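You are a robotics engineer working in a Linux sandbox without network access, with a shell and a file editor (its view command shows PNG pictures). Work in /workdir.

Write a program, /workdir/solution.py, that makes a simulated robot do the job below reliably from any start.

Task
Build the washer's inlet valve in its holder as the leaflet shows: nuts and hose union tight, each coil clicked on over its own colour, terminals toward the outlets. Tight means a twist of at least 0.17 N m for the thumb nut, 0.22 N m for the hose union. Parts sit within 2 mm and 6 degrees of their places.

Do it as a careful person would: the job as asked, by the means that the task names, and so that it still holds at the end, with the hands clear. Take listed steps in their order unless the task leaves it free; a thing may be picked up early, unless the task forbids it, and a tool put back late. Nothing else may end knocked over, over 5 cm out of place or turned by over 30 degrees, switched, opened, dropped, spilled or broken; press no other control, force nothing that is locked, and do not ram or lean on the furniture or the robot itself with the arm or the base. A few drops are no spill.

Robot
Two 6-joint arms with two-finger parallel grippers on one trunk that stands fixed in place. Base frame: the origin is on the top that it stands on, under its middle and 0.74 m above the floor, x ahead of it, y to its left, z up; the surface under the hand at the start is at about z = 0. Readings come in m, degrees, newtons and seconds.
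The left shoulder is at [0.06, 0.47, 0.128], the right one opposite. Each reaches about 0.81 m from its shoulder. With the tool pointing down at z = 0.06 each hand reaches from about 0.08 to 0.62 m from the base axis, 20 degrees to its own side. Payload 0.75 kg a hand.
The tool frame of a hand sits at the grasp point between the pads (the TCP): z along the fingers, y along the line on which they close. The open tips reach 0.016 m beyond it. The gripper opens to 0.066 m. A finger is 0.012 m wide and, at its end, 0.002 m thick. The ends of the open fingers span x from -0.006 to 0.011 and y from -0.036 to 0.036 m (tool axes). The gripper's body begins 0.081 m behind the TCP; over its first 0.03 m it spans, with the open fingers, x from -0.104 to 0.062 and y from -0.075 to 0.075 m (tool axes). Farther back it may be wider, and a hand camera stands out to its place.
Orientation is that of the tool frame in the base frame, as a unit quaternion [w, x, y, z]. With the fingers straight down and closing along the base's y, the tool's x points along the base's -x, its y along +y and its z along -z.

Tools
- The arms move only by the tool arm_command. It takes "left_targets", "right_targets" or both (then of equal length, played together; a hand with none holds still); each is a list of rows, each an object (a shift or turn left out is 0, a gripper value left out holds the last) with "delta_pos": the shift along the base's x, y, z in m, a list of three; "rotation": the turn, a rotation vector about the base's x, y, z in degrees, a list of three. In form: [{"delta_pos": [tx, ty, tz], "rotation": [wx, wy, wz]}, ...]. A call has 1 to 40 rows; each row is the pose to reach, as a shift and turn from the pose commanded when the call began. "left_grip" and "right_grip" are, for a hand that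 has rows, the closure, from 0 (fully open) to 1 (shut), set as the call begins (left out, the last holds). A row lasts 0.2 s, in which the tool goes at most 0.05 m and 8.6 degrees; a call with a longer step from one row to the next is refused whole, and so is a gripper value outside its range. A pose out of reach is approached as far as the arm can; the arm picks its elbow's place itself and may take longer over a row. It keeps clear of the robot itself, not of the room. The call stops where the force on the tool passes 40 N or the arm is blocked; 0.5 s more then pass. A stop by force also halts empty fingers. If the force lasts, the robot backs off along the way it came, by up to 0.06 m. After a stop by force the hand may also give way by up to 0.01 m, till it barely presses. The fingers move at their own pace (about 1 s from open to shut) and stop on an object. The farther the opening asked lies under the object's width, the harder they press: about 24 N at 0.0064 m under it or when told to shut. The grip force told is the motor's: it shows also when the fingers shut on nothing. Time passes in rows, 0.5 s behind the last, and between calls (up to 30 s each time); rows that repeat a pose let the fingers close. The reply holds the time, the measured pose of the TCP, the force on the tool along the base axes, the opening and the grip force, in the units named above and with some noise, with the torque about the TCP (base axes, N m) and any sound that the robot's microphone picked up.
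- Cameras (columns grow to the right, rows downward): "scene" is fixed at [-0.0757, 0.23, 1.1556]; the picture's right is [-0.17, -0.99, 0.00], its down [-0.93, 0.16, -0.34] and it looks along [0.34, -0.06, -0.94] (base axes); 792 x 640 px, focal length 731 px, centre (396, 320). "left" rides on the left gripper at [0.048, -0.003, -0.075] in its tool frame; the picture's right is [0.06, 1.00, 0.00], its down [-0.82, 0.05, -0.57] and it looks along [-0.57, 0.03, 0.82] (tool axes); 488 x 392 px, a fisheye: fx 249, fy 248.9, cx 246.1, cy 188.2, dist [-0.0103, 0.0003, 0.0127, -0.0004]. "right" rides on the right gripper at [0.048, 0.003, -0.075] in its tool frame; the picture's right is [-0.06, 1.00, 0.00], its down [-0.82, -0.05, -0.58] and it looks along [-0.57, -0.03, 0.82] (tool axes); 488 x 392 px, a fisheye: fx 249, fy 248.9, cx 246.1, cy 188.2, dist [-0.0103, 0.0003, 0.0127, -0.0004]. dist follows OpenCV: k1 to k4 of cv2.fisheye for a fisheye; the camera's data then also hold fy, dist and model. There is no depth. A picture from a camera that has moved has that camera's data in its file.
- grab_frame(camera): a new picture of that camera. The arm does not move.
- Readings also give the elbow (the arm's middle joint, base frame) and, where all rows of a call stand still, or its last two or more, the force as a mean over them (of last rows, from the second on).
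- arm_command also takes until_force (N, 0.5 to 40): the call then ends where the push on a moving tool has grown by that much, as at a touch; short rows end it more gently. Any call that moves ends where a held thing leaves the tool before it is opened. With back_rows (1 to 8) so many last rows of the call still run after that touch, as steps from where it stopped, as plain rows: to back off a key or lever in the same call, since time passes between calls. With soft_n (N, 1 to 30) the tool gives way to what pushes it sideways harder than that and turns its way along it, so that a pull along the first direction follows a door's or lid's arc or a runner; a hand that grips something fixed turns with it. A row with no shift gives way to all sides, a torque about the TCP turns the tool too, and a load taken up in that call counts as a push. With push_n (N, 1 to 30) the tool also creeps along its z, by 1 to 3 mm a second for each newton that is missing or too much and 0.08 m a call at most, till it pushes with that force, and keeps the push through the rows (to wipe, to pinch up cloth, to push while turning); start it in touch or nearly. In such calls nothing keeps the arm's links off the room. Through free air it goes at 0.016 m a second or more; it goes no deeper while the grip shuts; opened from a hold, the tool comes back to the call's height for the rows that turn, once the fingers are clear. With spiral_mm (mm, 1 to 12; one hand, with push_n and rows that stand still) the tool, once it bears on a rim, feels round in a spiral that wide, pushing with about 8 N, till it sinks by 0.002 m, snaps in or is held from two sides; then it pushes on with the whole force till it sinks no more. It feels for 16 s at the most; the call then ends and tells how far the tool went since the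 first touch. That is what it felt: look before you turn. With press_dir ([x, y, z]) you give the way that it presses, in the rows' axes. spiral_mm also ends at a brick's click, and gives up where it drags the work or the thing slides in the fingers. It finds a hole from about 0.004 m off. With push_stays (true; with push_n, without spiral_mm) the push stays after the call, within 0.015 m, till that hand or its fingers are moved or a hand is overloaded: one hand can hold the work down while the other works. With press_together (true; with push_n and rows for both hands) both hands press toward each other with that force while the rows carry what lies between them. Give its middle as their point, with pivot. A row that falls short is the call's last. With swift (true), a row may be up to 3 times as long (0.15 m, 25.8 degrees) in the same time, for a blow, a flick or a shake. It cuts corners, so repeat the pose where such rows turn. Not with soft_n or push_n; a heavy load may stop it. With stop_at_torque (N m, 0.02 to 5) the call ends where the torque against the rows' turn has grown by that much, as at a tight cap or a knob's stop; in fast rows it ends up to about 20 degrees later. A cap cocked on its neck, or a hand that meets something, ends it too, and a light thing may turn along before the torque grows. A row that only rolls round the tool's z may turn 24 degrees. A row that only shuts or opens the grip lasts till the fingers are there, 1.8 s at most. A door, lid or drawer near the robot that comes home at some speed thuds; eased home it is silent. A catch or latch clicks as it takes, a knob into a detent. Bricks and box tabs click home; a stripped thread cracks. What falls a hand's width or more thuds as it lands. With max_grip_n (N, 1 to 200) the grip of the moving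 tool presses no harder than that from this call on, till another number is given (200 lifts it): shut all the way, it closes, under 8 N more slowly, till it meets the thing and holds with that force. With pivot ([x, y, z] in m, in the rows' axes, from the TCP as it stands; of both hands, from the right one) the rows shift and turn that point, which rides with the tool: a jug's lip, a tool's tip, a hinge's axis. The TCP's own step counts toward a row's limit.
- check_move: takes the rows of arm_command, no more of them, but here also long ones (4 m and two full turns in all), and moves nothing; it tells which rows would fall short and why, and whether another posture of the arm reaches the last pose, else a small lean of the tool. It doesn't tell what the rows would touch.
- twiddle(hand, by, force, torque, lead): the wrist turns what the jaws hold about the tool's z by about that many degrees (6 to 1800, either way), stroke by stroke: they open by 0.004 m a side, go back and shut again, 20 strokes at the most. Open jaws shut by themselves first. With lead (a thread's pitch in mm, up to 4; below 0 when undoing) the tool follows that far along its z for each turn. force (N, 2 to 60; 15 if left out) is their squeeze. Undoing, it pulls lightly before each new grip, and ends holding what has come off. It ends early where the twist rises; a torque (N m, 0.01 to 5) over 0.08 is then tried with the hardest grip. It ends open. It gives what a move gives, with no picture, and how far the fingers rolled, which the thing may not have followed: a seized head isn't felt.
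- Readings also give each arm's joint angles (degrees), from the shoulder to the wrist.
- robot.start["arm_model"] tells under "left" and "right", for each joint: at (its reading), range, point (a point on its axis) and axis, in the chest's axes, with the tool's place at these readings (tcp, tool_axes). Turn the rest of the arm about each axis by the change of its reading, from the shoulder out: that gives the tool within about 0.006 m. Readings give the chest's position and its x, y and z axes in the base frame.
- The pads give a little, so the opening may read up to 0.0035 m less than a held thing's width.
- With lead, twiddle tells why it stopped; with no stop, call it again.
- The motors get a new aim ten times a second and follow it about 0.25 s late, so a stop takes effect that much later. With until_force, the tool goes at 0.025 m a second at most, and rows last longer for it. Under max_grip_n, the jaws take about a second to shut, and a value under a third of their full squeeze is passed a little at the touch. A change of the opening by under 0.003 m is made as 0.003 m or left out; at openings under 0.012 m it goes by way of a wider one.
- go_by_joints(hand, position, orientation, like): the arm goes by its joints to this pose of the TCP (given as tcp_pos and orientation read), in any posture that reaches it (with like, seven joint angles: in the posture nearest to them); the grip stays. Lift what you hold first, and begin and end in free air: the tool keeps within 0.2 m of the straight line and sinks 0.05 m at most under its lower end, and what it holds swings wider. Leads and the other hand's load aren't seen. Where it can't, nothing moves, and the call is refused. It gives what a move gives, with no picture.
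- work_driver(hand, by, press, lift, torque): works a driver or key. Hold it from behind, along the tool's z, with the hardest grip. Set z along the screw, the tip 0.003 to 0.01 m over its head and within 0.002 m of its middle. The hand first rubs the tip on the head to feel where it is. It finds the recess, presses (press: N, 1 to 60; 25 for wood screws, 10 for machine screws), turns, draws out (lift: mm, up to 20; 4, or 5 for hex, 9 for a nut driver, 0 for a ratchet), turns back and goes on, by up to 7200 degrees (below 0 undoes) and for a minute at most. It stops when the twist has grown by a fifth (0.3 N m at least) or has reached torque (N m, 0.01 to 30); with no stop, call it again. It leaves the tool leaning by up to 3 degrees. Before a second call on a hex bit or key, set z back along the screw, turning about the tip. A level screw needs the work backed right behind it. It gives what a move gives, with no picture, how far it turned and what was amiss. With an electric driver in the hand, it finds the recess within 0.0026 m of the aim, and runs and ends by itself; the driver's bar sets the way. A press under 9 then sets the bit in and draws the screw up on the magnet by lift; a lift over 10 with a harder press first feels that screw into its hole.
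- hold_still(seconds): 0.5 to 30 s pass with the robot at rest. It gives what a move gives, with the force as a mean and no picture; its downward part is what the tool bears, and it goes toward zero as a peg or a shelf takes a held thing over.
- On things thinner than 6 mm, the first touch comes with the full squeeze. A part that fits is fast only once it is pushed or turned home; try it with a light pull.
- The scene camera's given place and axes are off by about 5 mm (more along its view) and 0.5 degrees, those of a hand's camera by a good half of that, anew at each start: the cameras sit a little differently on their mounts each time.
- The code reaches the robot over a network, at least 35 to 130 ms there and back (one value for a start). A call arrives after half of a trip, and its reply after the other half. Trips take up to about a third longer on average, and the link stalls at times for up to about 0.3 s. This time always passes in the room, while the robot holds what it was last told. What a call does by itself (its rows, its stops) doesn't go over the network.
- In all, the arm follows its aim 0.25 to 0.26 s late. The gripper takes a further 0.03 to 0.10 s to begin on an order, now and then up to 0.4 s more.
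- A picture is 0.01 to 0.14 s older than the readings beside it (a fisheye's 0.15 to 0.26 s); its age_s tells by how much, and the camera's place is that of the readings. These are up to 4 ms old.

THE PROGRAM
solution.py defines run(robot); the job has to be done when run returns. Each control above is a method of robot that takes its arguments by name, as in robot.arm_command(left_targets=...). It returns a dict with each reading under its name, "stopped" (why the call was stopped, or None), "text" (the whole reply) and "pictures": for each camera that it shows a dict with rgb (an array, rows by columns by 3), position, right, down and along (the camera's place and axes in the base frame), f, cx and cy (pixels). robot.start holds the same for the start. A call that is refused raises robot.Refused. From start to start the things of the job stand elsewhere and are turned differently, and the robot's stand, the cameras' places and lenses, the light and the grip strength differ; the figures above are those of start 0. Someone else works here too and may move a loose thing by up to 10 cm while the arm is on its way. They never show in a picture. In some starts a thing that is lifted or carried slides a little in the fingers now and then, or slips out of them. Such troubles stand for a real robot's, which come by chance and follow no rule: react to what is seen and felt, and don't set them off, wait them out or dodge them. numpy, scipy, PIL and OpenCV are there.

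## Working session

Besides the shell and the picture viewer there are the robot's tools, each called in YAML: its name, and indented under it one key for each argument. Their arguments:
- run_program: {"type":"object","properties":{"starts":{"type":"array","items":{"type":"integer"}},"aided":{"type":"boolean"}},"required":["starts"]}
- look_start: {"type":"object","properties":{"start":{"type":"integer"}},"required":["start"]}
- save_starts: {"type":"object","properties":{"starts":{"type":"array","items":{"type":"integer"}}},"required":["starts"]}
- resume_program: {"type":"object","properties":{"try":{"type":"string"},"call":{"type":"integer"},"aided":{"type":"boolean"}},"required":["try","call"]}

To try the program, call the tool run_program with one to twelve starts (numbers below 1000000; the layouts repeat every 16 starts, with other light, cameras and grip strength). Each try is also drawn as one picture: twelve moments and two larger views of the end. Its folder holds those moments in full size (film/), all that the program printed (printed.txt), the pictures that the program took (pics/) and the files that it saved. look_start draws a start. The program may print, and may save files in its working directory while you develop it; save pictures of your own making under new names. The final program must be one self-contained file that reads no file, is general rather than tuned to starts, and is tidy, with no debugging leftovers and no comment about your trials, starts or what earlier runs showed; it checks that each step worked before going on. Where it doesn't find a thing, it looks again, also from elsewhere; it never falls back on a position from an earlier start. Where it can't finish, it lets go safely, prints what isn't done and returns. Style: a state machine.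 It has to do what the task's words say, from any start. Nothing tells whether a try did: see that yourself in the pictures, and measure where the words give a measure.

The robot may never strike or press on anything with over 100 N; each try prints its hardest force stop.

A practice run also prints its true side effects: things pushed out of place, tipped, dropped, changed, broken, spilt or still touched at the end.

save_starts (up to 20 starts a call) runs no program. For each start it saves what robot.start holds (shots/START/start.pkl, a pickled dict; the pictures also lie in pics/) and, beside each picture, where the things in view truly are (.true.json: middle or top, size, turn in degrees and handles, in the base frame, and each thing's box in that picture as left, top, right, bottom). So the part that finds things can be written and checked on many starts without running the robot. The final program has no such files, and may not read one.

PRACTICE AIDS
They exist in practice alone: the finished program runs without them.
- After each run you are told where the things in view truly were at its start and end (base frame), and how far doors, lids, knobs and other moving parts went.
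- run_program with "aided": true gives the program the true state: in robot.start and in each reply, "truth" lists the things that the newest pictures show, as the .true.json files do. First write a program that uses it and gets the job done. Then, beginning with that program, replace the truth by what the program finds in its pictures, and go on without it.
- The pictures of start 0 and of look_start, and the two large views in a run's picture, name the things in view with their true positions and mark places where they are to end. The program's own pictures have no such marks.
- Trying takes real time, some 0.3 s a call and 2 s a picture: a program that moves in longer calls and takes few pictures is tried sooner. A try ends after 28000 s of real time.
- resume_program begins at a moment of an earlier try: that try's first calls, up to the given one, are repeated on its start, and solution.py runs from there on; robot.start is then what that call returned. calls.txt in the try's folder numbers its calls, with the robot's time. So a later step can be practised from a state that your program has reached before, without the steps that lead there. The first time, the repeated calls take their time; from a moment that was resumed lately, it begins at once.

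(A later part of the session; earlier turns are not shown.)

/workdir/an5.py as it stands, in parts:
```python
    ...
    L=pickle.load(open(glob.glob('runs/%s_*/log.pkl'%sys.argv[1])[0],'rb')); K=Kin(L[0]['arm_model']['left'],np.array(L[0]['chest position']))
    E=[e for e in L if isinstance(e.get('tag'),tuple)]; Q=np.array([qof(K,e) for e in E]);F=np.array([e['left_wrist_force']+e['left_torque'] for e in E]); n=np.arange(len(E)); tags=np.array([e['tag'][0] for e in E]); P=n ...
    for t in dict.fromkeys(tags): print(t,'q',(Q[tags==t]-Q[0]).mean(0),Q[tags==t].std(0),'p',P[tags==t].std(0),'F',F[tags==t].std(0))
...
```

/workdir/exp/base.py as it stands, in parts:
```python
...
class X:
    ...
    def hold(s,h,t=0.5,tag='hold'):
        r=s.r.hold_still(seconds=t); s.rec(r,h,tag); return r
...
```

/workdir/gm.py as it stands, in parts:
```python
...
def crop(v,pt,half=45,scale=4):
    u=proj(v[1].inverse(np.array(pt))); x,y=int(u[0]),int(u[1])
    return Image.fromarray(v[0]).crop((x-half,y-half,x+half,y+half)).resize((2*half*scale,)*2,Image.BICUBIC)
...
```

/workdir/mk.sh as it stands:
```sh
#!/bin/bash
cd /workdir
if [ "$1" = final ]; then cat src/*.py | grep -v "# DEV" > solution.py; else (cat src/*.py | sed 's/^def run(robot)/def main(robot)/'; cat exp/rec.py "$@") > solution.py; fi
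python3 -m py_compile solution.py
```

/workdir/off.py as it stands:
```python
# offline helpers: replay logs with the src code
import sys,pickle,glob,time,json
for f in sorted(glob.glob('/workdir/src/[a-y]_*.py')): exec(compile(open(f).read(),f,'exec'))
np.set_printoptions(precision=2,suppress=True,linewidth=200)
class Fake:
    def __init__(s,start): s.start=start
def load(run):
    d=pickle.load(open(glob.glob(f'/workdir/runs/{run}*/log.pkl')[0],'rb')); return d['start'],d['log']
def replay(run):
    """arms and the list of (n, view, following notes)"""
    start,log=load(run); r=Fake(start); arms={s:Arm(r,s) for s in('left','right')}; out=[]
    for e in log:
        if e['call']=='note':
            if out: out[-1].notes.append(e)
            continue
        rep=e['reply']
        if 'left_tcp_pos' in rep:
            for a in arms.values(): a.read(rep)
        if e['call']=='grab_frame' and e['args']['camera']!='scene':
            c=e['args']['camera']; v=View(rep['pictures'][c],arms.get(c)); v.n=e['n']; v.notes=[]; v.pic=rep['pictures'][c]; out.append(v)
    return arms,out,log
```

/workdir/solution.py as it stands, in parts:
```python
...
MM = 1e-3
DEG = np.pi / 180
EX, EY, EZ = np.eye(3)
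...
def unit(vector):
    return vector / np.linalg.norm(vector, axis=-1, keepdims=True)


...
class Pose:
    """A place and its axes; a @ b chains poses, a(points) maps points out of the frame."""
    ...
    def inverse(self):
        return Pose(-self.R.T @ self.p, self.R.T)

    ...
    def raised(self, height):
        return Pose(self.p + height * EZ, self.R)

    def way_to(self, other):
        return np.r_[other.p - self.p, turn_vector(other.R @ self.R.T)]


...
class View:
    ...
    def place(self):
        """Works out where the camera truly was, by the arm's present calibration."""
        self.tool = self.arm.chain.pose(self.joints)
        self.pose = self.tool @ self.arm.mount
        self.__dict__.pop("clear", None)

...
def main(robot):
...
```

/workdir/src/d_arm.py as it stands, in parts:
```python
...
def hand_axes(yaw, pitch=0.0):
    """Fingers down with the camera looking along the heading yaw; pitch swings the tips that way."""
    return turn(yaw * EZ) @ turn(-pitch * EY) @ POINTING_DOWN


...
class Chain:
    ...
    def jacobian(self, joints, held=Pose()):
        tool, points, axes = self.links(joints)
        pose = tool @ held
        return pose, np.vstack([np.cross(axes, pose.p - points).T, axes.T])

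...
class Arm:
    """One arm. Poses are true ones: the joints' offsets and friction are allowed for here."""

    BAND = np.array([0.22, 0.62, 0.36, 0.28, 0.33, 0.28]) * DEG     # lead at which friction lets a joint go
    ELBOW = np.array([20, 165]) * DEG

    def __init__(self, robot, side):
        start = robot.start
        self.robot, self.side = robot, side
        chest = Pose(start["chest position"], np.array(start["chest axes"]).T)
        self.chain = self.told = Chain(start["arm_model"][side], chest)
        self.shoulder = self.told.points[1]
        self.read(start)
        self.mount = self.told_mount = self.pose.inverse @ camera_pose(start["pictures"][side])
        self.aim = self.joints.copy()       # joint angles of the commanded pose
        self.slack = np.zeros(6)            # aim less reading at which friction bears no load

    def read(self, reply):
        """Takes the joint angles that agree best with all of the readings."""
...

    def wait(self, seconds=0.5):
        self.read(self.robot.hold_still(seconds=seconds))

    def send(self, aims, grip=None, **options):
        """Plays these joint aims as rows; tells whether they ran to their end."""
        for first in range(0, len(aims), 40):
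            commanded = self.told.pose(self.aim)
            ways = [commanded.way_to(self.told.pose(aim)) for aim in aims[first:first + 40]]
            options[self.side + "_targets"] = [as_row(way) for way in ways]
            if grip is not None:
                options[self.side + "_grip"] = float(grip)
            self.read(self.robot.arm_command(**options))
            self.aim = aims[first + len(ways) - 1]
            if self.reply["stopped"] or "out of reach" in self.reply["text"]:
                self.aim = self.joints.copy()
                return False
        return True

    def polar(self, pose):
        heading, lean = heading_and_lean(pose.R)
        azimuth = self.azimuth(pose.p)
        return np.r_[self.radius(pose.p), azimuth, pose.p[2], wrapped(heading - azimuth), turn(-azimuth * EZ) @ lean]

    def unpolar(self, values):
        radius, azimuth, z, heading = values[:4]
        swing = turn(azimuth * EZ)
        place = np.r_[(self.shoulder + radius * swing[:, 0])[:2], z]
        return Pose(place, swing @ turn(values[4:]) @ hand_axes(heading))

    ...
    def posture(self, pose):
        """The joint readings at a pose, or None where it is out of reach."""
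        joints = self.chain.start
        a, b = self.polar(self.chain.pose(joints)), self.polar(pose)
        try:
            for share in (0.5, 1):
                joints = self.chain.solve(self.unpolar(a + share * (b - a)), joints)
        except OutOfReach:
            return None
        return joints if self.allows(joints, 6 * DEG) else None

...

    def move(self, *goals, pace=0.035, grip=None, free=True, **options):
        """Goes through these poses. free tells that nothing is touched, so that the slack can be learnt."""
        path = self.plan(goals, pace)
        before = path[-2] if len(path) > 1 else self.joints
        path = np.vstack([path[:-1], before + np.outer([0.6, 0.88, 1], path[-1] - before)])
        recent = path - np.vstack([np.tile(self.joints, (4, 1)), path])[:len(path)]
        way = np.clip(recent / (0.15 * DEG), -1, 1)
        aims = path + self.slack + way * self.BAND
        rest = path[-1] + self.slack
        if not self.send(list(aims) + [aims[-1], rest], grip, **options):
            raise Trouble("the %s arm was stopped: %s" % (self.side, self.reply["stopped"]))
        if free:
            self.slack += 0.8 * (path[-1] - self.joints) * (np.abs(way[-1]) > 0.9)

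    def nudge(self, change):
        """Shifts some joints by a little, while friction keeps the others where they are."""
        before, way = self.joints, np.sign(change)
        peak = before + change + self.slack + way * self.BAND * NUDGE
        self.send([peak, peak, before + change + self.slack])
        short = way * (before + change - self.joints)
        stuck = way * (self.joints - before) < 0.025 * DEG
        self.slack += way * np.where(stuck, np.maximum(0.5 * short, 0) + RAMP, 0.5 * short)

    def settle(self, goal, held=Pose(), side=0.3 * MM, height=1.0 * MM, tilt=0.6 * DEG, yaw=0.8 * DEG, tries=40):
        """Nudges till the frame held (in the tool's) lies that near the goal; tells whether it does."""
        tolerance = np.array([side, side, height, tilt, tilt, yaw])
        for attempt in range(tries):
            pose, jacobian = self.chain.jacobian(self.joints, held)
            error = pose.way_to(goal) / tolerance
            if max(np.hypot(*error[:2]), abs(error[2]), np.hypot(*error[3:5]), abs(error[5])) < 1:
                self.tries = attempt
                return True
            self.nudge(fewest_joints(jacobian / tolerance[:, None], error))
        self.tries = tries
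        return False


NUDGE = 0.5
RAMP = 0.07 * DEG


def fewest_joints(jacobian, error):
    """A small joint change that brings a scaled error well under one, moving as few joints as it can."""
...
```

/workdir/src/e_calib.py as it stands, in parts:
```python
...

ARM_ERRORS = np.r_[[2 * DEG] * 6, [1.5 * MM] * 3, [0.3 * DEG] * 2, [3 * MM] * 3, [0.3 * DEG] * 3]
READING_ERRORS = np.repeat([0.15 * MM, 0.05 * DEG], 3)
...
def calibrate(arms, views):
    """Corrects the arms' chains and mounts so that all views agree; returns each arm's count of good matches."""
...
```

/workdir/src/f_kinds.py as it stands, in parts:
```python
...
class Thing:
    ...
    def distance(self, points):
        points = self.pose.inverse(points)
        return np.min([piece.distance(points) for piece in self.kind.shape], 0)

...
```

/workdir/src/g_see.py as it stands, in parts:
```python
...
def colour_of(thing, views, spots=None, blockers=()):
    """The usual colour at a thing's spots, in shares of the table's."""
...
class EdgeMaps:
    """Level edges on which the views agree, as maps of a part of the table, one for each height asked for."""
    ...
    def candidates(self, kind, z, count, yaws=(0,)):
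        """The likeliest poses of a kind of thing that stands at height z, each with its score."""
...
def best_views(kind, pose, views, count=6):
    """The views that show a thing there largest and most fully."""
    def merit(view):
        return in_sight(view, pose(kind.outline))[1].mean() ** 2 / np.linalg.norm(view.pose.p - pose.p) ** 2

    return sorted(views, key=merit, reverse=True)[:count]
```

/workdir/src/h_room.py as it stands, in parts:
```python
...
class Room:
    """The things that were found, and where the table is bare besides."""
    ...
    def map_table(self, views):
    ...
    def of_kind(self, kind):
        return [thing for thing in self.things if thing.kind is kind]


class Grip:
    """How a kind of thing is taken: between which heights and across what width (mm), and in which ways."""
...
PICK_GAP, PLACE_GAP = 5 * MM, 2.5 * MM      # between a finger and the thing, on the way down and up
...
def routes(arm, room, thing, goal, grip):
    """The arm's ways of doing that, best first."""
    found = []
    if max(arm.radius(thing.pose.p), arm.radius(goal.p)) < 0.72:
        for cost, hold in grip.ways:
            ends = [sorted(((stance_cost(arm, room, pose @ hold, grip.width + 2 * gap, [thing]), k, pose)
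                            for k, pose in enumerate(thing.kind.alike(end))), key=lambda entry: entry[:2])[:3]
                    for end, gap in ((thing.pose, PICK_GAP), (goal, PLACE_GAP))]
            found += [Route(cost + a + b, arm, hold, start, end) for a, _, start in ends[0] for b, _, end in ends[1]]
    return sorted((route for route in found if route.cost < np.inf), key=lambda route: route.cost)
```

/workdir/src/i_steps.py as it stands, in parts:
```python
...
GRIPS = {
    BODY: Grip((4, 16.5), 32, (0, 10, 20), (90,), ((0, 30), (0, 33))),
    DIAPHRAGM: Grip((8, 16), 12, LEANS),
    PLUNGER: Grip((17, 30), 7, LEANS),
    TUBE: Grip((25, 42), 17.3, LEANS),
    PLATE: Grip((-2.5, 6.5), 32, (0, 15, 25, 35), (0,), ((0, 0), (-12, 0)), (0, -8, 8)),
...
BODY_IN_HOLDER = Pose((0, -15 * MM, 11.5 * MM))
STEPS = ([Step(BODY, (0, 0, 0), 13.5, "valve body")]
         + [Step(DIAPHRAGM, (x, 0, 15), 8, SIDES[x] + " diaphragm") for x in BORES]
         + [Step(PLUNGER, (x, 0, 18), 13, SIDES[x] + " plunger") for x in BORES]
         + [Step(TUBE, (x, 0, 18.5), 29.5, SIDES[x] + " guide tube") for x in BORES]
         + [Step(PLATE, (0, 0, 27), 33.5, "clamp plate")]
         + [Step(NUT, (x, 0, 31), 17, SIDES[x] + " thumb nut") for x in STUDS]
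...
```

```bash
cd /workdir && python3 - <<'E'
s=open('src/d_arm.py').read()
s=s.replace('''        joints = self.chain.start
        a, b =''','''        joints = self.chain.start
        if np.linalg.norm(pose(self.wrist) - self.shoulder) > self.stretch:
            return None
        a, b =''')
s=s.replace('''        self.read(start)
''','''        self.wrist = self.told.tool.inverse(self.told.points[4]) * EZ       # in the tool's frame
        straight = np.r_[self.told.start[:2], self.ELBOW[0], self.told.start[3:]]
        self.stretch = np.linalg.norm(self.told.pose(straight)(self.wrist) - self.shoulder)
        self.read(start)
''')
s=s.replace('''    def wait(self''','''    def grip(self, opening, force=200):
        """Brings the fingers to an opening, or onto what lies between them."""
        self.send([self.aim] * 2, opening, max_grip_n=force)

    def wait(self''')
s=s.replace('''def send(self, aims, grip=None, **options)''','''def send(self, aims, opening=None, **options)''')
s=s.replace('''            if grip is not None:
                options[self.side + "_grip"] = float(grip)''','''            if opening is not None:
                options[self.side + "_grip"] = float(np.clip(1 - opening / self.WIDEST, 0, 1))''')
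s=s.replace('''pace=0.035, grip=None, free=True''','''pace=0.035, opening=None, free=True''').replace("[aims[-1], rest], grip, **options","[aims[-1], rest], opening, **options")
s=s.replace('''    ELBOW = np''','''    WIDEST = 0.066
    ELBOW = np''')
s=s.replace("self.BAND * NUDGE","self.BAND / 2").replace("+ RAMP,","+ 0.07 * DEG,").replace('''NUDGE = 0.5
RAMP = 0.07 * DEG


''','')
s=s.replace("                self.tries = attempt\n","                self.tries = attempt  # DEV\n").replace("        self.tries = tries\n","        self.tries = tries  # DEV\n")
s=s.replace('''    def settle(''','''    def dip(self, depth):
        """Lowers the hand by the shoulder alone, so that the other joints keep their places."""
        change = -depth / self.chain.jacobian(self.joints)[1][2, 1] * np.eye(6)[1]
        aim = self.joints + self.slack + change
        push = np.sign(change) * self.BAND
        self.send([aim - change * 0.6 + push, aim - change * 0.3 + push, aim + push, aim + push, aim])

    def settle(''')
open('src/d_arm.py','w').write(s)

s=open('src/h_room.py').read()
s=s.replace('''        for cost, hold in grip.ways:
''','''        for cost, hold in sorted(grip.ways, key=lambda way: way[0]):
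            if any(route.cost < cost + 0.6 for route in found):
                break
''')
open('src/h_room.py','w').write(s)
s=open('src/i_steps.py').read()
s=s.replace("Grip((8, 16), 12","Grip((9.3, 16), 12")
open('src/i_steps.py','w').write(s)
s=open('src/e_calib.py').read()
s=s.replace("[1.5 * MM] * 3","[2 * MM] * 3")
open('src/e_calib.py','w').write(s)
E
cat > src/j_find.py <<'E'


# ---------------------------------------------------------------- telling the things apart

def coil_colour(colour):
    red, green = np.log(colour[:2] / colour[2])
    return "green" if green > red + 0.03 else "red" if green < 0.45 * red else "yellow"


def coloured_like(kind, colour):
    """Whether a colour, in shares of the table's, is one that this kind of thing can have."""
    red, green = np.log(colour[:2] / colour[2])
    grey = 0.1 < red < 0.75 and abs(green - 0.4 * red) < 0.15
    return {DIAPHRAGM: colour.max() < 0.45, STRAINER: red < -0.1 and colour[2] > 0.5,
            TUBE: grey and colour[0] > 1.2, UNION: grey and 0.6 < colour[0] < 1.9, PLATE: grey,
            NUT: red > 0.75 and green > 0.5 * red, SEAL: red > 0.8 and green < 0.65 * red,
            COIL: max(red, green) > 0.25}.get(kind, True)


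def find(kind, maps, count, z=0.0, taken=(), least=0.42):
    """Up to so many things of a kind in the maps' views, the surest first, apart from those taken."""
    turn_step = min(2.2 * MM / kind.radius, 10 * DEG)
    yaws = np.arange(0, kind.period, turn_step) if kind.period else (0,)
    found = []
    for score, pose in maps.candidates(kind, z, count + (2 if kind.period else 8), yaws):
        views = best_views(kind, pose, maps.views)
        thing = fit(kind, pose, views)
        thing.colour = colour_of(thing, views)
        if thing.support > least and coloured_like(kind, thing.colour):
            found.append((score + thing.support, thing))
    kept = []
    for _, thing in sorted(found, key=lambda entry: -entry[0]):
        middle = thing.pose((0, 0, kind.height / 2))[None]
        if all(other.distance(middle)[0] > 3 * MM for other in [*taken, *kept]):
            kept.append(thing)
    return kept[:count]
E
cat > src/k_job.py <<'E'


# ---------------------------------------------------------------- the job

# Poses round each shoulder: radius, azimuth, height, heading from the azimuth, pitch.
SURVEY = {
    "left": [(.45, -60, .14, 0, -20), (.5, -60, .14, -120, -20), (.4, -60, .14, -40, -20), (.4, -60, .1, 80, -20),
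             (.5, -75, .14, 80, -20), (.45, -70, .08, 40, 0), (.3, -75, .14, -120, -20), (.3, -80, .09, 0, 25),
             (.25, -90, .14, 40, -20), (.2, -105, .14, 40, -20), (.25, -60, .09, -60, 0), (.35, -45, .1, 40, 25),
             (.3, -45, .14, -40, -20), (.25, -30, .14, -80, -20), (.25, -15, .14, -120, -20),
             (.25, -15, .14, -80, -20), (.25, -15, .14, 120, -20), (.25, -30, .14, 120, -20)],
    "right": [(.45, 45, .14, 40, -20), (.5, 45, .1, 40, -20), (.5, 30, .1, 40, -20), (.4, 30, .09, 40, 25),
              (.45, 30, .1, 0, -20), (.45, 45, .1, 0, -20), (.5, 45, .1, -40, -20), (.5, 45, .14, -120, -20),
              (.55, 60, .09, 0, 25), (.5, 75, .14, -80, -20), (.45, 75, .14, -120, -20), (.3, 75, .14, -120, -20),
              (.2, 75, .14, -80, -20), (.25, 75, .14, 0, -20), (.32, 80, .14, 0, -20), (.35, 55, .09, 60, 0),
              (.3, 35, .12, -40, 0)]}
PARK = {"left": (.24, -35, .2, 0, 0), "right": (.24, 20, .2, 0, 0)}
STOCK = ((HOLDER, 1, 0), (BODY, 1, 0), (PLATE, 1, 14), (RACK, 1, 0), (SEAL, 1, 22), (COIL, 3, 0), (UNION, 1, 0),
         (NUT, 2, 0), (TUBE, 3, 0), (DIAPHRAGM, 3, 0), (STRAINER, 1, 0))      # kind, count, height it stands at (mm)
IN_HAND = np.array([1.5 * MM, 0.2 * MM, 2 * MM, 0.3 * DEG, 3 * DEG, 0.3 * DEG])     # along the tool's axes


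def round_shoulder(arm, radius, azimuth, z, heading, pitch):
    place = arm.shoulder[:2] + radius * np.array([np.cos(azimuth * DEG), np.sin(azimuth * DEG)])
    return Pose(np.r_[place, z], hand_axes((azimuth + heading) * DEG, pitch * DEG))


class Job:
    """A state machine: each state is a method that returns the next one."""

    def __init__(self, robot):
        self.robot = robot
        self.arms = [Arm(robot, side) for side in ("left", "right")]
        self.arm = self.arms[1]             # the one that works; the other is parked
        self.room, self.views, self.built = Room(), [], []
        self.todo = list(STEPS)

    def run(self):
        state = self.survey
        while state:
            checkpoint(self, state)  # DEV
            state = state()

    # ------------------------------------------------------------ moving about

    def use(self, arm):
        if arm is not self.arm:
            self.travel(round_shoulder(self.arm, *PARK[self.arm.side]))
            arm.read(self.arm.reply)
            self.arm = arm

    def travel(self, goal, hang=20 * MM, **options):
        """Goes to a pose over the top of everything; hang is how far the hand or its load reaches under the TCP."""
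        arm = self.arm
        height = max([0.05] + [thing.top for thing in self.built]) + 14 * MM + hang

        def over(pose):
            for pull in np.arange(0, 0.1, 0.01):
                place = arm.polar(pose)
                place[0], place[2] = place[0] + pull * np.sign(0.4 - place[0]), max(place[2], height)
                if arm.posture(arm.unpolar(place)) is not None:
                    break
            return arm.unpolar(place)

        arm.move(over(arm.pose), over(goal), goal, **options)

    # ------------------------------------------------------------ states

    def survey(self):
        for arm in self.arms:
            self.use(arm)
            for place in SURVEY[arm.side]:
                arm.move(round_shoulder(arm, *place))
                self.views.append(arm.view())
        say("matches", calibrate(self.arms, self.views))  # DEV
        return self.take_stock

    def take_stock(self):
        maps = EdgeMaps(self.views, (-0.03, -0.45), (0.66, 0.54))
        things = self.room.things
        for kind, count, z in STOCK:
            things += find(kind, maps, count, z * MM, things)
        (rack,), (seal,), (plate,) = (self.room.of_kind(kind) for kind in (RACK, SEAL, PLATE))
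        along = unit((rack.pose.p - seal.pose.p) * (1, 1, 0))
        for offset in (47, 87, 127):
            pose = Pose(seal.pose.p + along * offset * MM - 17 * MM * EZ)
            things.append(fit(PLUNGER, pose, best_views(PLUNGER, pose, self.views), reaches=(2, 1.5, 1.5)))
        things.append(Thing(STAND, plate.pose))
        self.room.map_table(self.views)
        for thing in things: say(thing)  # DEV
        return self.choose

    def choose(self):
        if not self.todo:
            return None
        self.step = step = self.todo[0]
        self.grip = GRIPS[step.kind]
        goal = self.seat()
        loose = [thing for thing in self.room.of_kind(step.kind) if thing not in self.built]
        self.thing = min(loose, key=lambda thing: np.linalg.norm(thing.pose.p - goal.p))
        found = sorted((route for arm in self.arms for route in routes(arm, self.room, self.thing, goal, self.grip)),
                       key=lambda route: route.cost)
        self.route = found[0]
        self.turned = goal.inverse @ self.route.goal
        say("==", step.name, self.route.arm.side, self.route.cost)  # DEV
        return self.take

    def seat(self):
        if self.step.kind is BODY:
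            return self.room.of_kind(HOLDER)[0].pose @ BODY_IN_HOLDER
        return self.built[0].pose @ self.step.seat

    def others(self, thing):
        return [other for other in self.room.things if other is not thing
                and np.linalg.norm(other.pose.p - thing.pose.p) < other.kind.radius + thing.kind.radius + 0.05]

    def take(self):
        route, thing, grip = self.route, self.thing, self.grip
        self.use(route.arm)
        arm, kind = self.arm, thing.kind
        rise = kind.height - grip.span[0] + 8 * MM
        self.travel((route.start @ route.hold).raised(rise), opening=grip.width + 2 * PICK_GAP)
        seen = fit(kind, route.start, [arm.view()], blockers=self.others(thing))
        say("look", seen, "off", route.start.way_to(seen.pose))  # DEV
        tool = seen.pose @ route.hold
        arm.move(tool, pace=0.012)
        arm.settle(tool, side=0.6 * MM, height=0.7 * MM)
        say("settled", arm.tries, tool.way_to(arm.pose))  # DEV
        arm.grip(0, grip.force)
        seen = fit(kind, seen.pose, [arm.view()], blockers=self.others(thing))
        self.held = arm.pose.inverse @ seen.pose
        say("gripped", arm.opening, arm.reply[arm.side + "_grasp_force"], seen, "held-nominal", route.hold.inverse.way_to(self.held))  # DEV
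        arm.move(arm.pose.raised(0.02), pace=0.008)
        return self.carry

    def look_at_load(self, view):
        seen = fit(self.thing.kind, view.tool @ self.held, [view], IN_HAND, axes=view.tool.R)
        say("in hand", seen.support, self.arm.opening, self.held.way_to(view.tool.inverse @ seen.pose))  # DEV
        return seen

    def carry(self):
        arm, step = self.arm, self.step
        self.look_at_load(arm.view())
        hang = arm.pose.p[2] - (arm.pose @ self.held).p[2]
        self.travel((self.seat() @ self.turned).raised(step.entry + 8 * MM) @ self.held.inverse, hang)
        view = arm.view()
        load = self.look_at_load(view)
        if self.built:
            body = self.built[0]
            seen = fit(BODY, body.pose, [view], np.array([1 * MM, 1 * MM, 0.1 * MM, 0.03 * DEG, 0.03 * DEG, 0.5 * DEG]), (2, 1.5, 1.5), [load] + self.built[1:])
            say("body", seen.support, body.pose.way_to(seen.pose))  # DEV
        return self.put_in

    def put_in(self):
        arm, step = self.arm, self.step
        seat = self.seat() @ self.turned
        hover = seat.raised(step.entry + 2 * MM)
        arm.move(hover @ self.held.inverse, pace=0.005)
        arm.settle(hover, self.held, side=0.4 * MM, yaw=(0.3 if step.kind.period else 3) * DEG)
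        say("hover", arm.tries, seat.way_to(arm.pose @ self.held))  # DEV
        arm.dip(6 * MM)
        say("dip", seat.way_to(arm.pose @ self.held), arm.reply[arm.side + "_wrist_force"])  # DEV
        for _ in range(8):
            height = (arm.pose @ self.held).p[2] - seat.p[2]
            arm.move(seat.raised(max(height - 9 * MM, -4 * MM)) @ self.held.inverse, pace=0.004, free=False)
            say("down", seat.way_to(arm.pose @ self.held), arm.reply[arm.side + "_wrist_force"])  # DEV
            if (arm.pose @ self.held).p[2] - seat.p[2] > height - 1 * MM:
                break
        return self.let_go

    def let_go(self):
        arm, thing = self.arm, self.thing
        self.look_at_load(arm.view())
        arm.move(arm.pose, free=False)
        arm.grip(self.grip.width + 2 * PLACE_GAP)
        arm.move(arm.pose.raised(thing.kind.height - self.grip.span[0] + 12 * MM), pace=0.008)
        views = [arm.view()]
        seat = self.seat() @ self.turned
        if thing.kind is BODY:
            for yaw, pitch in ((-60, 0), (50, -15), (-130, 0)):
                self.travel(Pose(seat((0, 15 * MM, 0.09)), hand_axes(yaw * DEG, pitch * DEG)), opening=0.066)
                views.append(arm.view())
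        thing.pose = seat
        seen = fit(thing.kind, seat, views, np.array([3 * MM, 3 * MM, 3 * MM, 1 * DEG, 1 * DEG, 3 * DEG]), blockers=self.others(thing))
        say("placed", seen, seat.way_to(seen.pose))  # DEV
        if thing.kind is BODY:
            thing.pose = fit(BODY, seen.pose, views, blockers=self.others(thing)).pose
        self.built.append(thing)
        self.todo.pop(0)
        return self.choose
E
cat > src/z_run.py <<'E'


def run(robot):
    Job(robot).run()
E
cat > exp/rec.py <<'E'


# ---- development recorder
import pickle as _pk, traceback as _tb, time as _time, io as _io, glob as _glob, sys as _sys
RESUME = None   # (run folder, checkpoint number)
STOP = None     # stop when this many steps are built
class Rec:
    def __init__(s, robot):
        s._r = robot; s.start = robot.start; s.Refused = robot.Refused; s.log = []; s.n = 0; s.t = 0
    def __getattr__(s, name):
        f = getattr(s._r, name)
        def g(**k):
            r = f(**k); s.n += 1; s.t = r.get('time_s', s.t)
            s.log.append({'n': s.n, 'call': name, 'args': k, 'reply': r}); return r
        return g
    def note(s, **k): s.log.append({'n': s.n, 'call': 'note', **k})
    def save(s): _pk.dump({'start': s.start, 'log': s.log}, open('log.pkl', 'wb'))
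def _fmt(x):
    if isinstance(x, Thing): return '%s %s y%.1f s%.2f' % (x.kind.name, np.round(x.pose.p * 1000, 1), x.pose.yaw / DEG, x.support)
    if isinstance(x, np.ndarray) and x.shape == (6,): return '[%.1f %.1f %.1f | %.1f %.1f %.1f]' % (*(x[:3] * 1000), *np.degrees(x[3:]))
    if isinstance(x, (float, np.floating)): return '%.4g' % x if abs(x) < .1 else '%.2f' % x
    return str(x)
def say(*a): print('%d/%.0f' % (REC.n, REC.t), *map(_fmt, a), flush=True)
class _P(_pk.Pickler):
    def persistent_id(s, o):
        if o is REC: return ('rec',)
        if isinstance(o, type) and globals().get(o.__name__) is o and o.__module__ == Pose.__module__: return ('g', o.__name__)
        if isinstance(o, Kind): return ('g', next(k for k, v in globals().items() if v is o))
        if isinstance(o, Step) and o in STEPS: return ('step', STEPS.index(o))
        if isinstance(o, Grip): return ('grip', next(k for k, v in globals().items() if isinstance(v, Kind) and GRIPS.get(v) is o))
        if isinstance(o, View):
            if not hasattr(o, 'file'):
                o.file = 'view%d_%d.pkl' % (REC.n, id(o)); d = {k: v for k, v in o.__dict__.items() if k not in ('image', 'clear', 'arm')}
                _P(open(o.file, 'wb')).dump((o.arm.side, d))
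            return ('view', o.file)
    def reducer_override(s, o):
        if not isinstance(o, type) and type(o).__module__ == Pose.__module__ and hasattr(o, '__dict__') and not callable(type(o).__dict__.get('__get__')) and type(o).__name__ in globals():
            return object.__new__, (type(o),), o.__dict__
        return NotImplemented
class _U(_pk.Unpickler):
    views = {}
    def persistent_load(s, p):
        if p[0] == 'rec': return REC
        if p[0] == 'g': return globals()[p[1]]
        if p[0] == 'step': return STEPS[p[1]]
        if p[0] == 'grip': return GRIPS[globals()[p[1]]]
        if p[1] not in _U.views:
            side, d = _U(open(_glob.glob('/workdir/runs/*/' + p[1])[0], 'rb')).load(); v = object.__new__(View); v.__dict__.update(d); v.side = side; _U.views[p[1]] = v
        return _U.views[p[1]]
def restore(folder, n):
    job, name = _U(open(_glob.glob('/workdir/runs/%s*/ck%d_*.pkl' % (folder, n))[-1], 'rb')).load()
    for v in _U.views.values(): v.arm = job.arms[v.side == 'right']
    return job, name
class Stop(BaseException): pass
def checkpoint(job, state):
    if not _glob.glob('ck%d_*.pkl' % REC.n): _P(open('ck%d_%s.pkl' % (REC.n, state.__name__), 'wb')).dump((job, state.__name__))
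    if STOP is not None and len(job.built) >= STOP and state.__name__ == 'choose': raise Stop
def run(robot):
    rec = Rec(robot); globals()['REC'] = rec
    np.set_printoptions(precision=2, suppress=True, linewidth=200)
    try:
        if RESUME:
            job, name = restore(*RESUME); rec.n = RESUME[1]; job.survey = getattr(job, name); globals().get('patch', id)(job); job.run()
        else: main(rec)
    except Stop: pass
    except Exception: print(_tb.format_exc()[-1500:])
    rec.save()
E
echo 'STOP=4' > exp/x.py; ./mk.sh exp/x.py; sed -i 's/\[a-y\]_/[a-y]_/' off.py; python3 - <<'E'
exec(open('/workdir/solution.py').read())
import pickle
class R: 
    start=pickle.load(open('/workdir/shots/17/start.pkl','rb')); Refused=Exception
REC=Rec(R()); import os; os.chdir('/tmp'); j=Job(REC); print(j.arms[0].stretch,j.arms[0].wrist); checkpoint(j,j.survey); print(_U(open('ck0_survey.pkl','rb')).load()); os.remove('ck0_survey.pkl')
E
```

```text
0.60408898657183 [-0.       0.      -0.19972]
(<__main__.Job object at 0x7fc20176da90>, 'survey')
```

run_program:
  starts: [17,19]

```text
start 17: the program ran to its end; ended at 440 s after 253 calls; force stops 0; side effects: none; picture: runs/014_start17/film.png
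truly, at the start (base frame, m): valve body middle [0.459, 0.303, 0.024], turned -87.0 degrees; diaphragm middle [0.278, 0.252, 0.008], turned -128.0 degrees; plunger middle [0.124, -0.069, 0.02], turned -84.0 degrees; guide tube middle [0.363, 0.253, 0.021], turned -96.0 degrees; diaphragm middle [0.207, 0.215, 0.008], turned -105.0 degrees; plunger middle [0.128, -0.109, 0.02], turned -84.0 degrees; guide tube middle [0.352, 0.307, 0.021], turned -86.0 degrees; diaphragm middle [0.146, 0.367, 0.008], turned -70.0 degrees; plunger middle [0.133, -0.148, 0.02], turned -84.0 degrees; guide tube middle [0.338, 0.386, 0.021], turned -91.0 degrees; clamp plate middle [0.491, -0.103, 0.016], turned -88.0 degrees; inlet strainer middle [0.215, 0.439, 0.014], turned -122.0 degrees; seal ring middle [0.138, -0.195, 0.025], turned -84.0 degrees; red coil middle [0.277, -0.262, 0.013], turned -107.0 degrees; yellow coil middle [0.284, -0.09, 0.013], turned -109.0 degrees; green coil middle [0.233, -0.17, 0.013], turned -69.0 degrees
truly, at the end (base frame, m): valve body middle [0.309, 0.08, 0.036], turned -90.0 degrees; diaphragm middle [0.29, 0.08, 0.035], turned -129.0 degrees; plunger middle [0.124, -0.069, 0.02], turned -84.0 degrees; guide tube middle [0.363, 0.253, 0.021], turned -96.0 degrees; diaphragm middle [0.291, 0.12, 0.035], turned -125.0 degrees; plunger middle [0.128, -0.109, 0.02], turned -84.0 degrees; guide tube middle [0.352, 0.307, 0.021], turned -86.0 degrees; diaphragm middle [0.29, 0.041, 0.035], turned -82.0 degrees; plunger middle [0.133, -0.148, 0.02], turned -84.0 degrees; guide tube middle [0.338, 0.386, 0.021], turned -91.0 degrees; clamp plate middle [0.491, -0.103, 0.016], turned -88.0 degrees; inlet strainer middle [0.215, 0.439, 0.014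], turned -122.0 degrees; seal ring middle [0.138, -0.195, 0.025], turned -84.0 degrees; red coil middle [0.277, -0.262, 0.013], turned -107.0 degrees; yellow coil middle [0.284, -0.09, 0.013], turned -109.0 degrees; green coil middle [0.233, -0.17, 0.013], turned -69.0 degrees
settled 0 [-0.2 0.5 -0.1 | -0.2 0.1 -0.3]
159/312 gripped 0.0049 24.10 diaphragm [217.6 215.2  -0. ] y-45.0 s0.10 held-nominal [-0.5 0.6 0.1 | -0.4 0.1 -0.3]
162/316 in hand 0.11 0.0049 [-0.3 0.0 -0.2 | 0.0 0.3 -0.0]
165/320 in hand 0.20 0.0049 [-0.2 -0.0 0.2 | 0.0 0.2 -0.0]
165/320 body 0.62 [0.2 0.1 0.0 | 0.0 -0.0 0.0]
174/331 hover 8 [0.0 0.1 10.8 | 0.0 0.0 0.7]
175/333 dip [-0.0 0.4 8.8 | 0.2 0.1 0.6] [-1.1, 1.2, -1.4]
176/335 down [1.2 -0.8 6.5 | -0.4 -0.4 0.1] [0.6, -0.8, 8.4]
177/337 down [1.1 -0.5 6.1 | -0.6 -0.5 -0.3] [-2.5, 3.7, 7.8]
179/338 in hand 0.30 0.0049 [0.2 0.0 -0.1 | 0.0 0.5 -0.0]
184/344 placed diaphragm [301.8 120.1  27.8] y-59.7 s0.83 [0.6 0.2 -0.3 | 0.0 0.0 0.0]
184/344 == middle diaphragm left 2.59
187/351 look diaphragm [288.  253.2  -0.1] y-45.0 s0.80 off [-0.1 0.3 -0.0 | -0.0 -0.0 -0.0]
191/357 settled 3 [0.3 0.1 0.6 | -0.1 -0.1 -0.2]
194/360 gripped 0.0049 24.00 diaphragm [289.3 253.2  -0.1] y-45.0 s0.11 held-nominal [-0.2 0.6 0.8 | 0.0 0.2 -0.3]
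197/363 in hand 0.11 0.0049 [-0.3 0.0 0.2 | 0.0 -0.2 0.0]
200/367 in hand 0.19 0.0049 [0.2 -0.0 -0.2 | 0.0 0.4 0.0]
200/367 body 0.70 [0.4 -0.2 0.0 | 0.0 -0.0 0.0]
208/378 hover 7 [0.3 -0.1 10.6 | -0.1 0.3 0.2]
209/379 dip [-0.1 0.4 8.9 | 0.2 0.5 0.2] [0.7, -1.2, 0.0]
210/381 down [0.6 -0.9 5.2 | -0.4 -0.1 -0.0] [1.6, -2.0, 1.9]
211/383 down [0.4 -0.2 1.8 | -0.5 -0.4 -0.2] [-1.9, 2.8, -0.8]
212/385 down [-0.4 -0.7 1.0 | -0.4 -0.2 -0.1] [0.7, -1.7, 0.6]
214/386 in hand 0.30 0.0049 [0.2 -0.0 -0.4 | -0.0 0.3 0.0]
219/392 placed diaphragm [301.   79.7  27.9] y-59.7 s0.81 [-0.3 -0.2 -0.1 | 0.0 0.0 0.0]
219/392 == right diaphragm left 3.58
222/400 look diaphragm [155.6 366.6  -0.1] y-45.0 s0.89 off [0.4 -0.1 -0.0 | 0.0 -0.0 -0.0]
225/404 settled 2 [0.3 -0.2 0.7 | -0.6 -0.1 0.1]
228/406 gripped 0.0049 24.00 diaphragm [155.4 366.4  -0.1] y-45.0 s0.22 held-nominal [0.5 -0.2 1.0 | -0.4 0.5 -0.1]
231/410 in hand 0.18 0.0049 [-0.1 -0.0 0.2 | 0.0 0.5 -0.0]
234/415 in hand 0.20 0.0049 [0.1 0.0 0.0 | -0.0 0.1 -0.0]
234/415 body 0.73 [0.2 -0.0 0.0 | -0.0 -0.0 -0.1]
242/426 hover 7 [-0.0 -0.0 10.1 | -0.2 -0.2 1.0]
243/427 dip [-0.4 0.7 9.8 | -0.0 -0.2 1.0] [4.1, -6.4, -0.4]
244/429 down [-0.5 1.4 6.4 | -0.1 -0.1 0.2] [-4.0, 6.0, -2.8]
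245/432 down [-0.0 0.3 3.2 | -0.4 -0.2 0.0] [1.6, -1.6, -0.5]
246/433 down [0.2 -0.2 3.1 | -0.6 -0.3 0.1] [0.3, -0.8, 0.0]
248/434 in hand 0.62 0.0049 [1.6 -0.0 -0.7 | 0.0 2.1 0.0]
253/440 placed diaphragm [301.5  39.4  28.2] y-59.7 s0.35 [-0.1 -0.5 0.2 | -0.0 -0.0 -0.0]

start 19: the program did not end by itself; ended at 193 s after 108 calls; force stops 0; side effects: none; picture: runs/014_start19/film.png
truly, at the start (base frame, m): valve body middle [0.432, 0.35, 0.024], turned -92.0 degrees; diaphragm middle [0.188, 0.238, 0.008], turned -79.0 degrees; plunger middle [0.19, -0.106, 0.02], turned -77.0 degrees; guide tube middle [0.317, 0.241, 0.021], turned -87.0 degrees; diaphragm middle [0.232, 0.244, 0.008], turned -67.0 degrees; plunger middle [0.199, -0.145, 0.02], turned -77.0 degrees; guide tube middle [0.202, 0.304, 0.021], turned -109.0 degrees; diaphragm middle [0.278, 0.387, 0.008], turned -78.0 degrees; plunger middle [0.208, -0.184, 0.02], turned -77.0 degrees; guide tube middle [0.329, 0.325, 0.021], turned -92.0 degrees; clamp plate middle [0.473, -0.246, 0.016], turned -88.0 degrees; inlet strainer middle [0.128, 0.327, 0.014], turned -54.0 degrees; seal ring middle [0.219, -0.23, 0.025], turned -77.0 degrees; red coil middle [0.326, -0.248, 0.013], turned -104.0 degrees; yellow coil middle [0.31, -0.1, 0.013], turned -114.0 degrees; green coil middle [0.318, -0.16, 0.013], turned -107.0 degrees
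truly, at the end (base frame, m): valve body middle [0.432, 0.35, 0.024], turned -92.0 degrees; diaphragm middle [0.188, 0.238, 0.008], turned -79.0 degrees; plunger middle [0.19, -0.106, 0.02], turned -77.0 degrees; guide tube middle [0.317, 0.241, 0.021], turned -87.0 degrees; diaphragm middle [0.232, 0.244, 0.008], turned -67.0 degrees; plunger middle [0.199, -0.145, 0.02], turned -77.0 degrees; guide tube middle [0.186, 0.354, 0.021], turned -109.0 degrees; diaphragm middle [0.278, 0.387, 0.008], turned -78.0 degrees; plunger middle [0.208, -0.184, 0.02], turned -77.0 degrees; guide tube middle [0.329, 0.325, 0.021], turned -92.0 degrees; clamp plate middle [0.473, -0.246, 0.016], turned -88.0 degrees; inlet strainer middle [0.128, 0.327, 0.014], turned -54.0 degrees; seal ring middle [0.219, -0.23, 0.025], turned -77.0 degrees; red coil middle [0.326, -0.248, 0.013], turned -104.0 degrees; yellow coil middle [0.31, -0.1, 0.013], turned -114.0 degrees; green coil middle [0.318, -0.16, 0.013], turned -107.0 degrees
108/192 matches [1013, 858]
```

```bash
cd /workdir && head -48 runs/014_start17/printed.txt; tail -3 runs/014_start19/printed.txt; tail -3 runs/014_start19/calls.txt; cat > show.py <<'E'
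# show.py run n1 n2 ... : pictures taken at (or just before) these call numbers
import sys,glob,pickle
from PIL import Image,ImageDraw
import numpy as np
d=pickle.load(open(glob.glob(f'/workdir/runs/{sys.argv[1]}*/log.pkl')[0],'rb'))
P=[(e['n'],list(e['reply']['pictures'].values())[0]['rgb']) for e in d['log'] if e['call']=='grab_frame']
args=sys.argv[2:]; crop=None
if args[0]=='c': crop=(144,40,344,240); args=args[1:]
if args[0]=='C': crop=(94,20,394,320); args=args[1:]
ns=[]
for a in args:
    if '-' in a: lo,hi=map(int,a.split('-')); ns+=[n for n,_ in P if lo<=n<=hi]
    else: ns.append(int(a))
ims=[]
for n in ns:
    k,rgb=[p for p in P if p[0]<=n][-1]; im=Image.fromarray(rgb)
    if crop: im=im.crop(crop).resize((390,390),Image.BICUBIC)
    ImageDraw.Draw(im).text((3,3),str(k),fill='yellow'); ims.append(im)
cols=min(len(ims),5 if crop else 4); w=max(i.width for i in ims);h=max(i.height for i in ims); W=Image.new('RGB',(w*cols,h*((len(ims)+cols-1)//cols)))
for k,i in enumerate(ims): W.paste(i,((k%cols)*w,(k//cols)*h))
W.save('/workdir/v/m.png')
E
python3 show.py 014_start17 110-185
```

```text
108/197 matches [983, 833]
108/197 holder [315.6  80.5  -0.2] y-89.7 s0.71
108/197 body [449.8 303.7   0.6] y-86.9 s0.70
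108/197 clamp plate [ 502.3 -101.7   13.7] y92.5 s0.59
108/197 rack [ 142.8 -133.5    0.1] y96.5 s0.80
108/197 seal [ 149.6 -195.1   22. ] y-0.0 s0.64
108/197 coil [299.2 -90.5   0.1] y-108.7 s0.76
108/197 coil [ 292.9 -262.9   -0. ] y-106.5 s0.72
108/197 coil [ 248.9 -168.    -0.1] y-69.3 s0.73
108/197 hose union [ 380.5 -219.5   -0.3] y-0.0 s0.56
108/197 thumb nut [ 373.9 -159.8    0.1] y-0.0 s0.65
108/197 thumb nut [365.9 -92.7   0.1] y0.0 s0.67
108/197 guide tube [347.  387.1  -0.1] y-0.0 s0.79
108/197 guide tube [361.1 307.6  -0.1] y0.0 s0.71
108/197 guide tube [373.2 254.   -0.1] y-0.0 s0.69
108/197 diaphragm [288.  252.9  -0.1] y-0.0 s0.82
108/197 diaphragm [217.4 215.2   0. ] y-0.0 s0.74
108/197 diaphragm [155.2 366.7  -0. ] y-0.0 s0.67
108/197 strainer [223.2 439.1   0. ] y-0.0 s0.59
108/197 plunger [ 144.6 -148.2    5. ] y0.0 s0.52
108/197 plunger [ 140.  -108.7    5. ] y0.0 s0.48
108/197 plunger [135.6 -69.1   5. ] y-0.0 s0.54
108/197 stand [ 502.3 -101.7   13.7] y92.5 s1.00
108/197 == valve body left 1.51
112/235 look body [449.5 303.5   0.8] y-86.9 s0.78 off [-0.3 -0.1 0.2 | -0.0 0.0 0.0]
115/240 settled 2 [-0.3 -0.5 0.2 | 0.0 -0.2 -0.2]
118/242 gripped 0.0316 24.10 body [449.3 303.    1. ] y-86.8 s0.77 held-nominal [0.4 0.1 -0.1 | -0.0 0.2 -0.2]
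121/245 in hand 0.76 0.0316 [-0.0 0.0 -0.0 | 0.0 -0.1 -0.0]
124/250 in hand 0.72 0.0316 [-0.0 -0.0 0.0 | 0.0 -0.1 -0.0]
133/262 hover 8 [-0.4 -0.0 15.1 | -0.0 0.1 -0.1]
134/263 dip [-0.2 1.1 9.4 | 0.5 0.3 0.1] [-0.8, 0.9, -2.1]
135/266 down [0.8 -0.2 1.9 | 0.1 -0.2 0.0] [-0.1, 0.5, 1.6]
136/267 down [0.9 -0.4 1.8 | -0.2 -0.3 -0.0] [-4.4, 8.5, 3.9]
138/268 in hand 0.73 0.0316 [-0.1 0.0 0.0 | -0.2 -0.3 -0.0]
152/297 placed body [301.4  80.   12.9] y-89.7 s0.68 [0.8 -0.5 1.6 | 0.2 -0.5 0.0]
152/297 == left diaphragm left 2.59
155/308 look diaphragm [217.4 215.2   0. ] y-45.0 s0.74 off [0.0 0.0 0.0 | 0.0 -0.0 -0.0]
156/310 settled 0 [-0.2 0.5 -0.1 | -0.2 0.1 -0.3]
159/312 gripped 0.0049 24.10 diaphragm [217.6 215.2  -0. ] y-45.0 s0.10 held-nominal [-0.5 0.6 0.1 | -0.4 0.1 -0.3]
162/316 in hand 0.11 0.0049 [-0.3 0.0 -0.2 | 0.0 0.3 -0.0]
165/320 in hand 0.20 0.0049 [-0.2 -0.0 0.2 | 0.0 0.2 -0.0]
165/320 body 0.62 [0.2 0.1 0.0 | 0.0 -0.0 0.0]
174/331 hover 8 [0.0 0.1 10.8 | 0.0 0.0 0.7]
175/333 dip [-0.0 0.4 8.8 | 0.2 0.1 0.6] [-1.1, 1.2, -1.4]
176/335 down [1.2 -0.8 6.5 | -0.4 -0.4 0.1] [0.6, -0.8, 8.4]
177/337 down [1.1 -0.5 6.1 | -0.6 -0.5 -0.3] [-2.5, 3.7, 7.8]
179/338 in hand 0.30 0.0049 [0.2 0.0 -0.1 | 0.0 0.5 -0.0]
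184/344 placed diaphragm [301.8 120.1  27.8] y-59.7 s0.83 [0.6 0.2 -0.3 | 0.0 0.0 0.0]
108/192 matches [1013, 858]
106 191.5 s arm_command
107 192.5 s hold_still
108 192.6 s grab_frame
```

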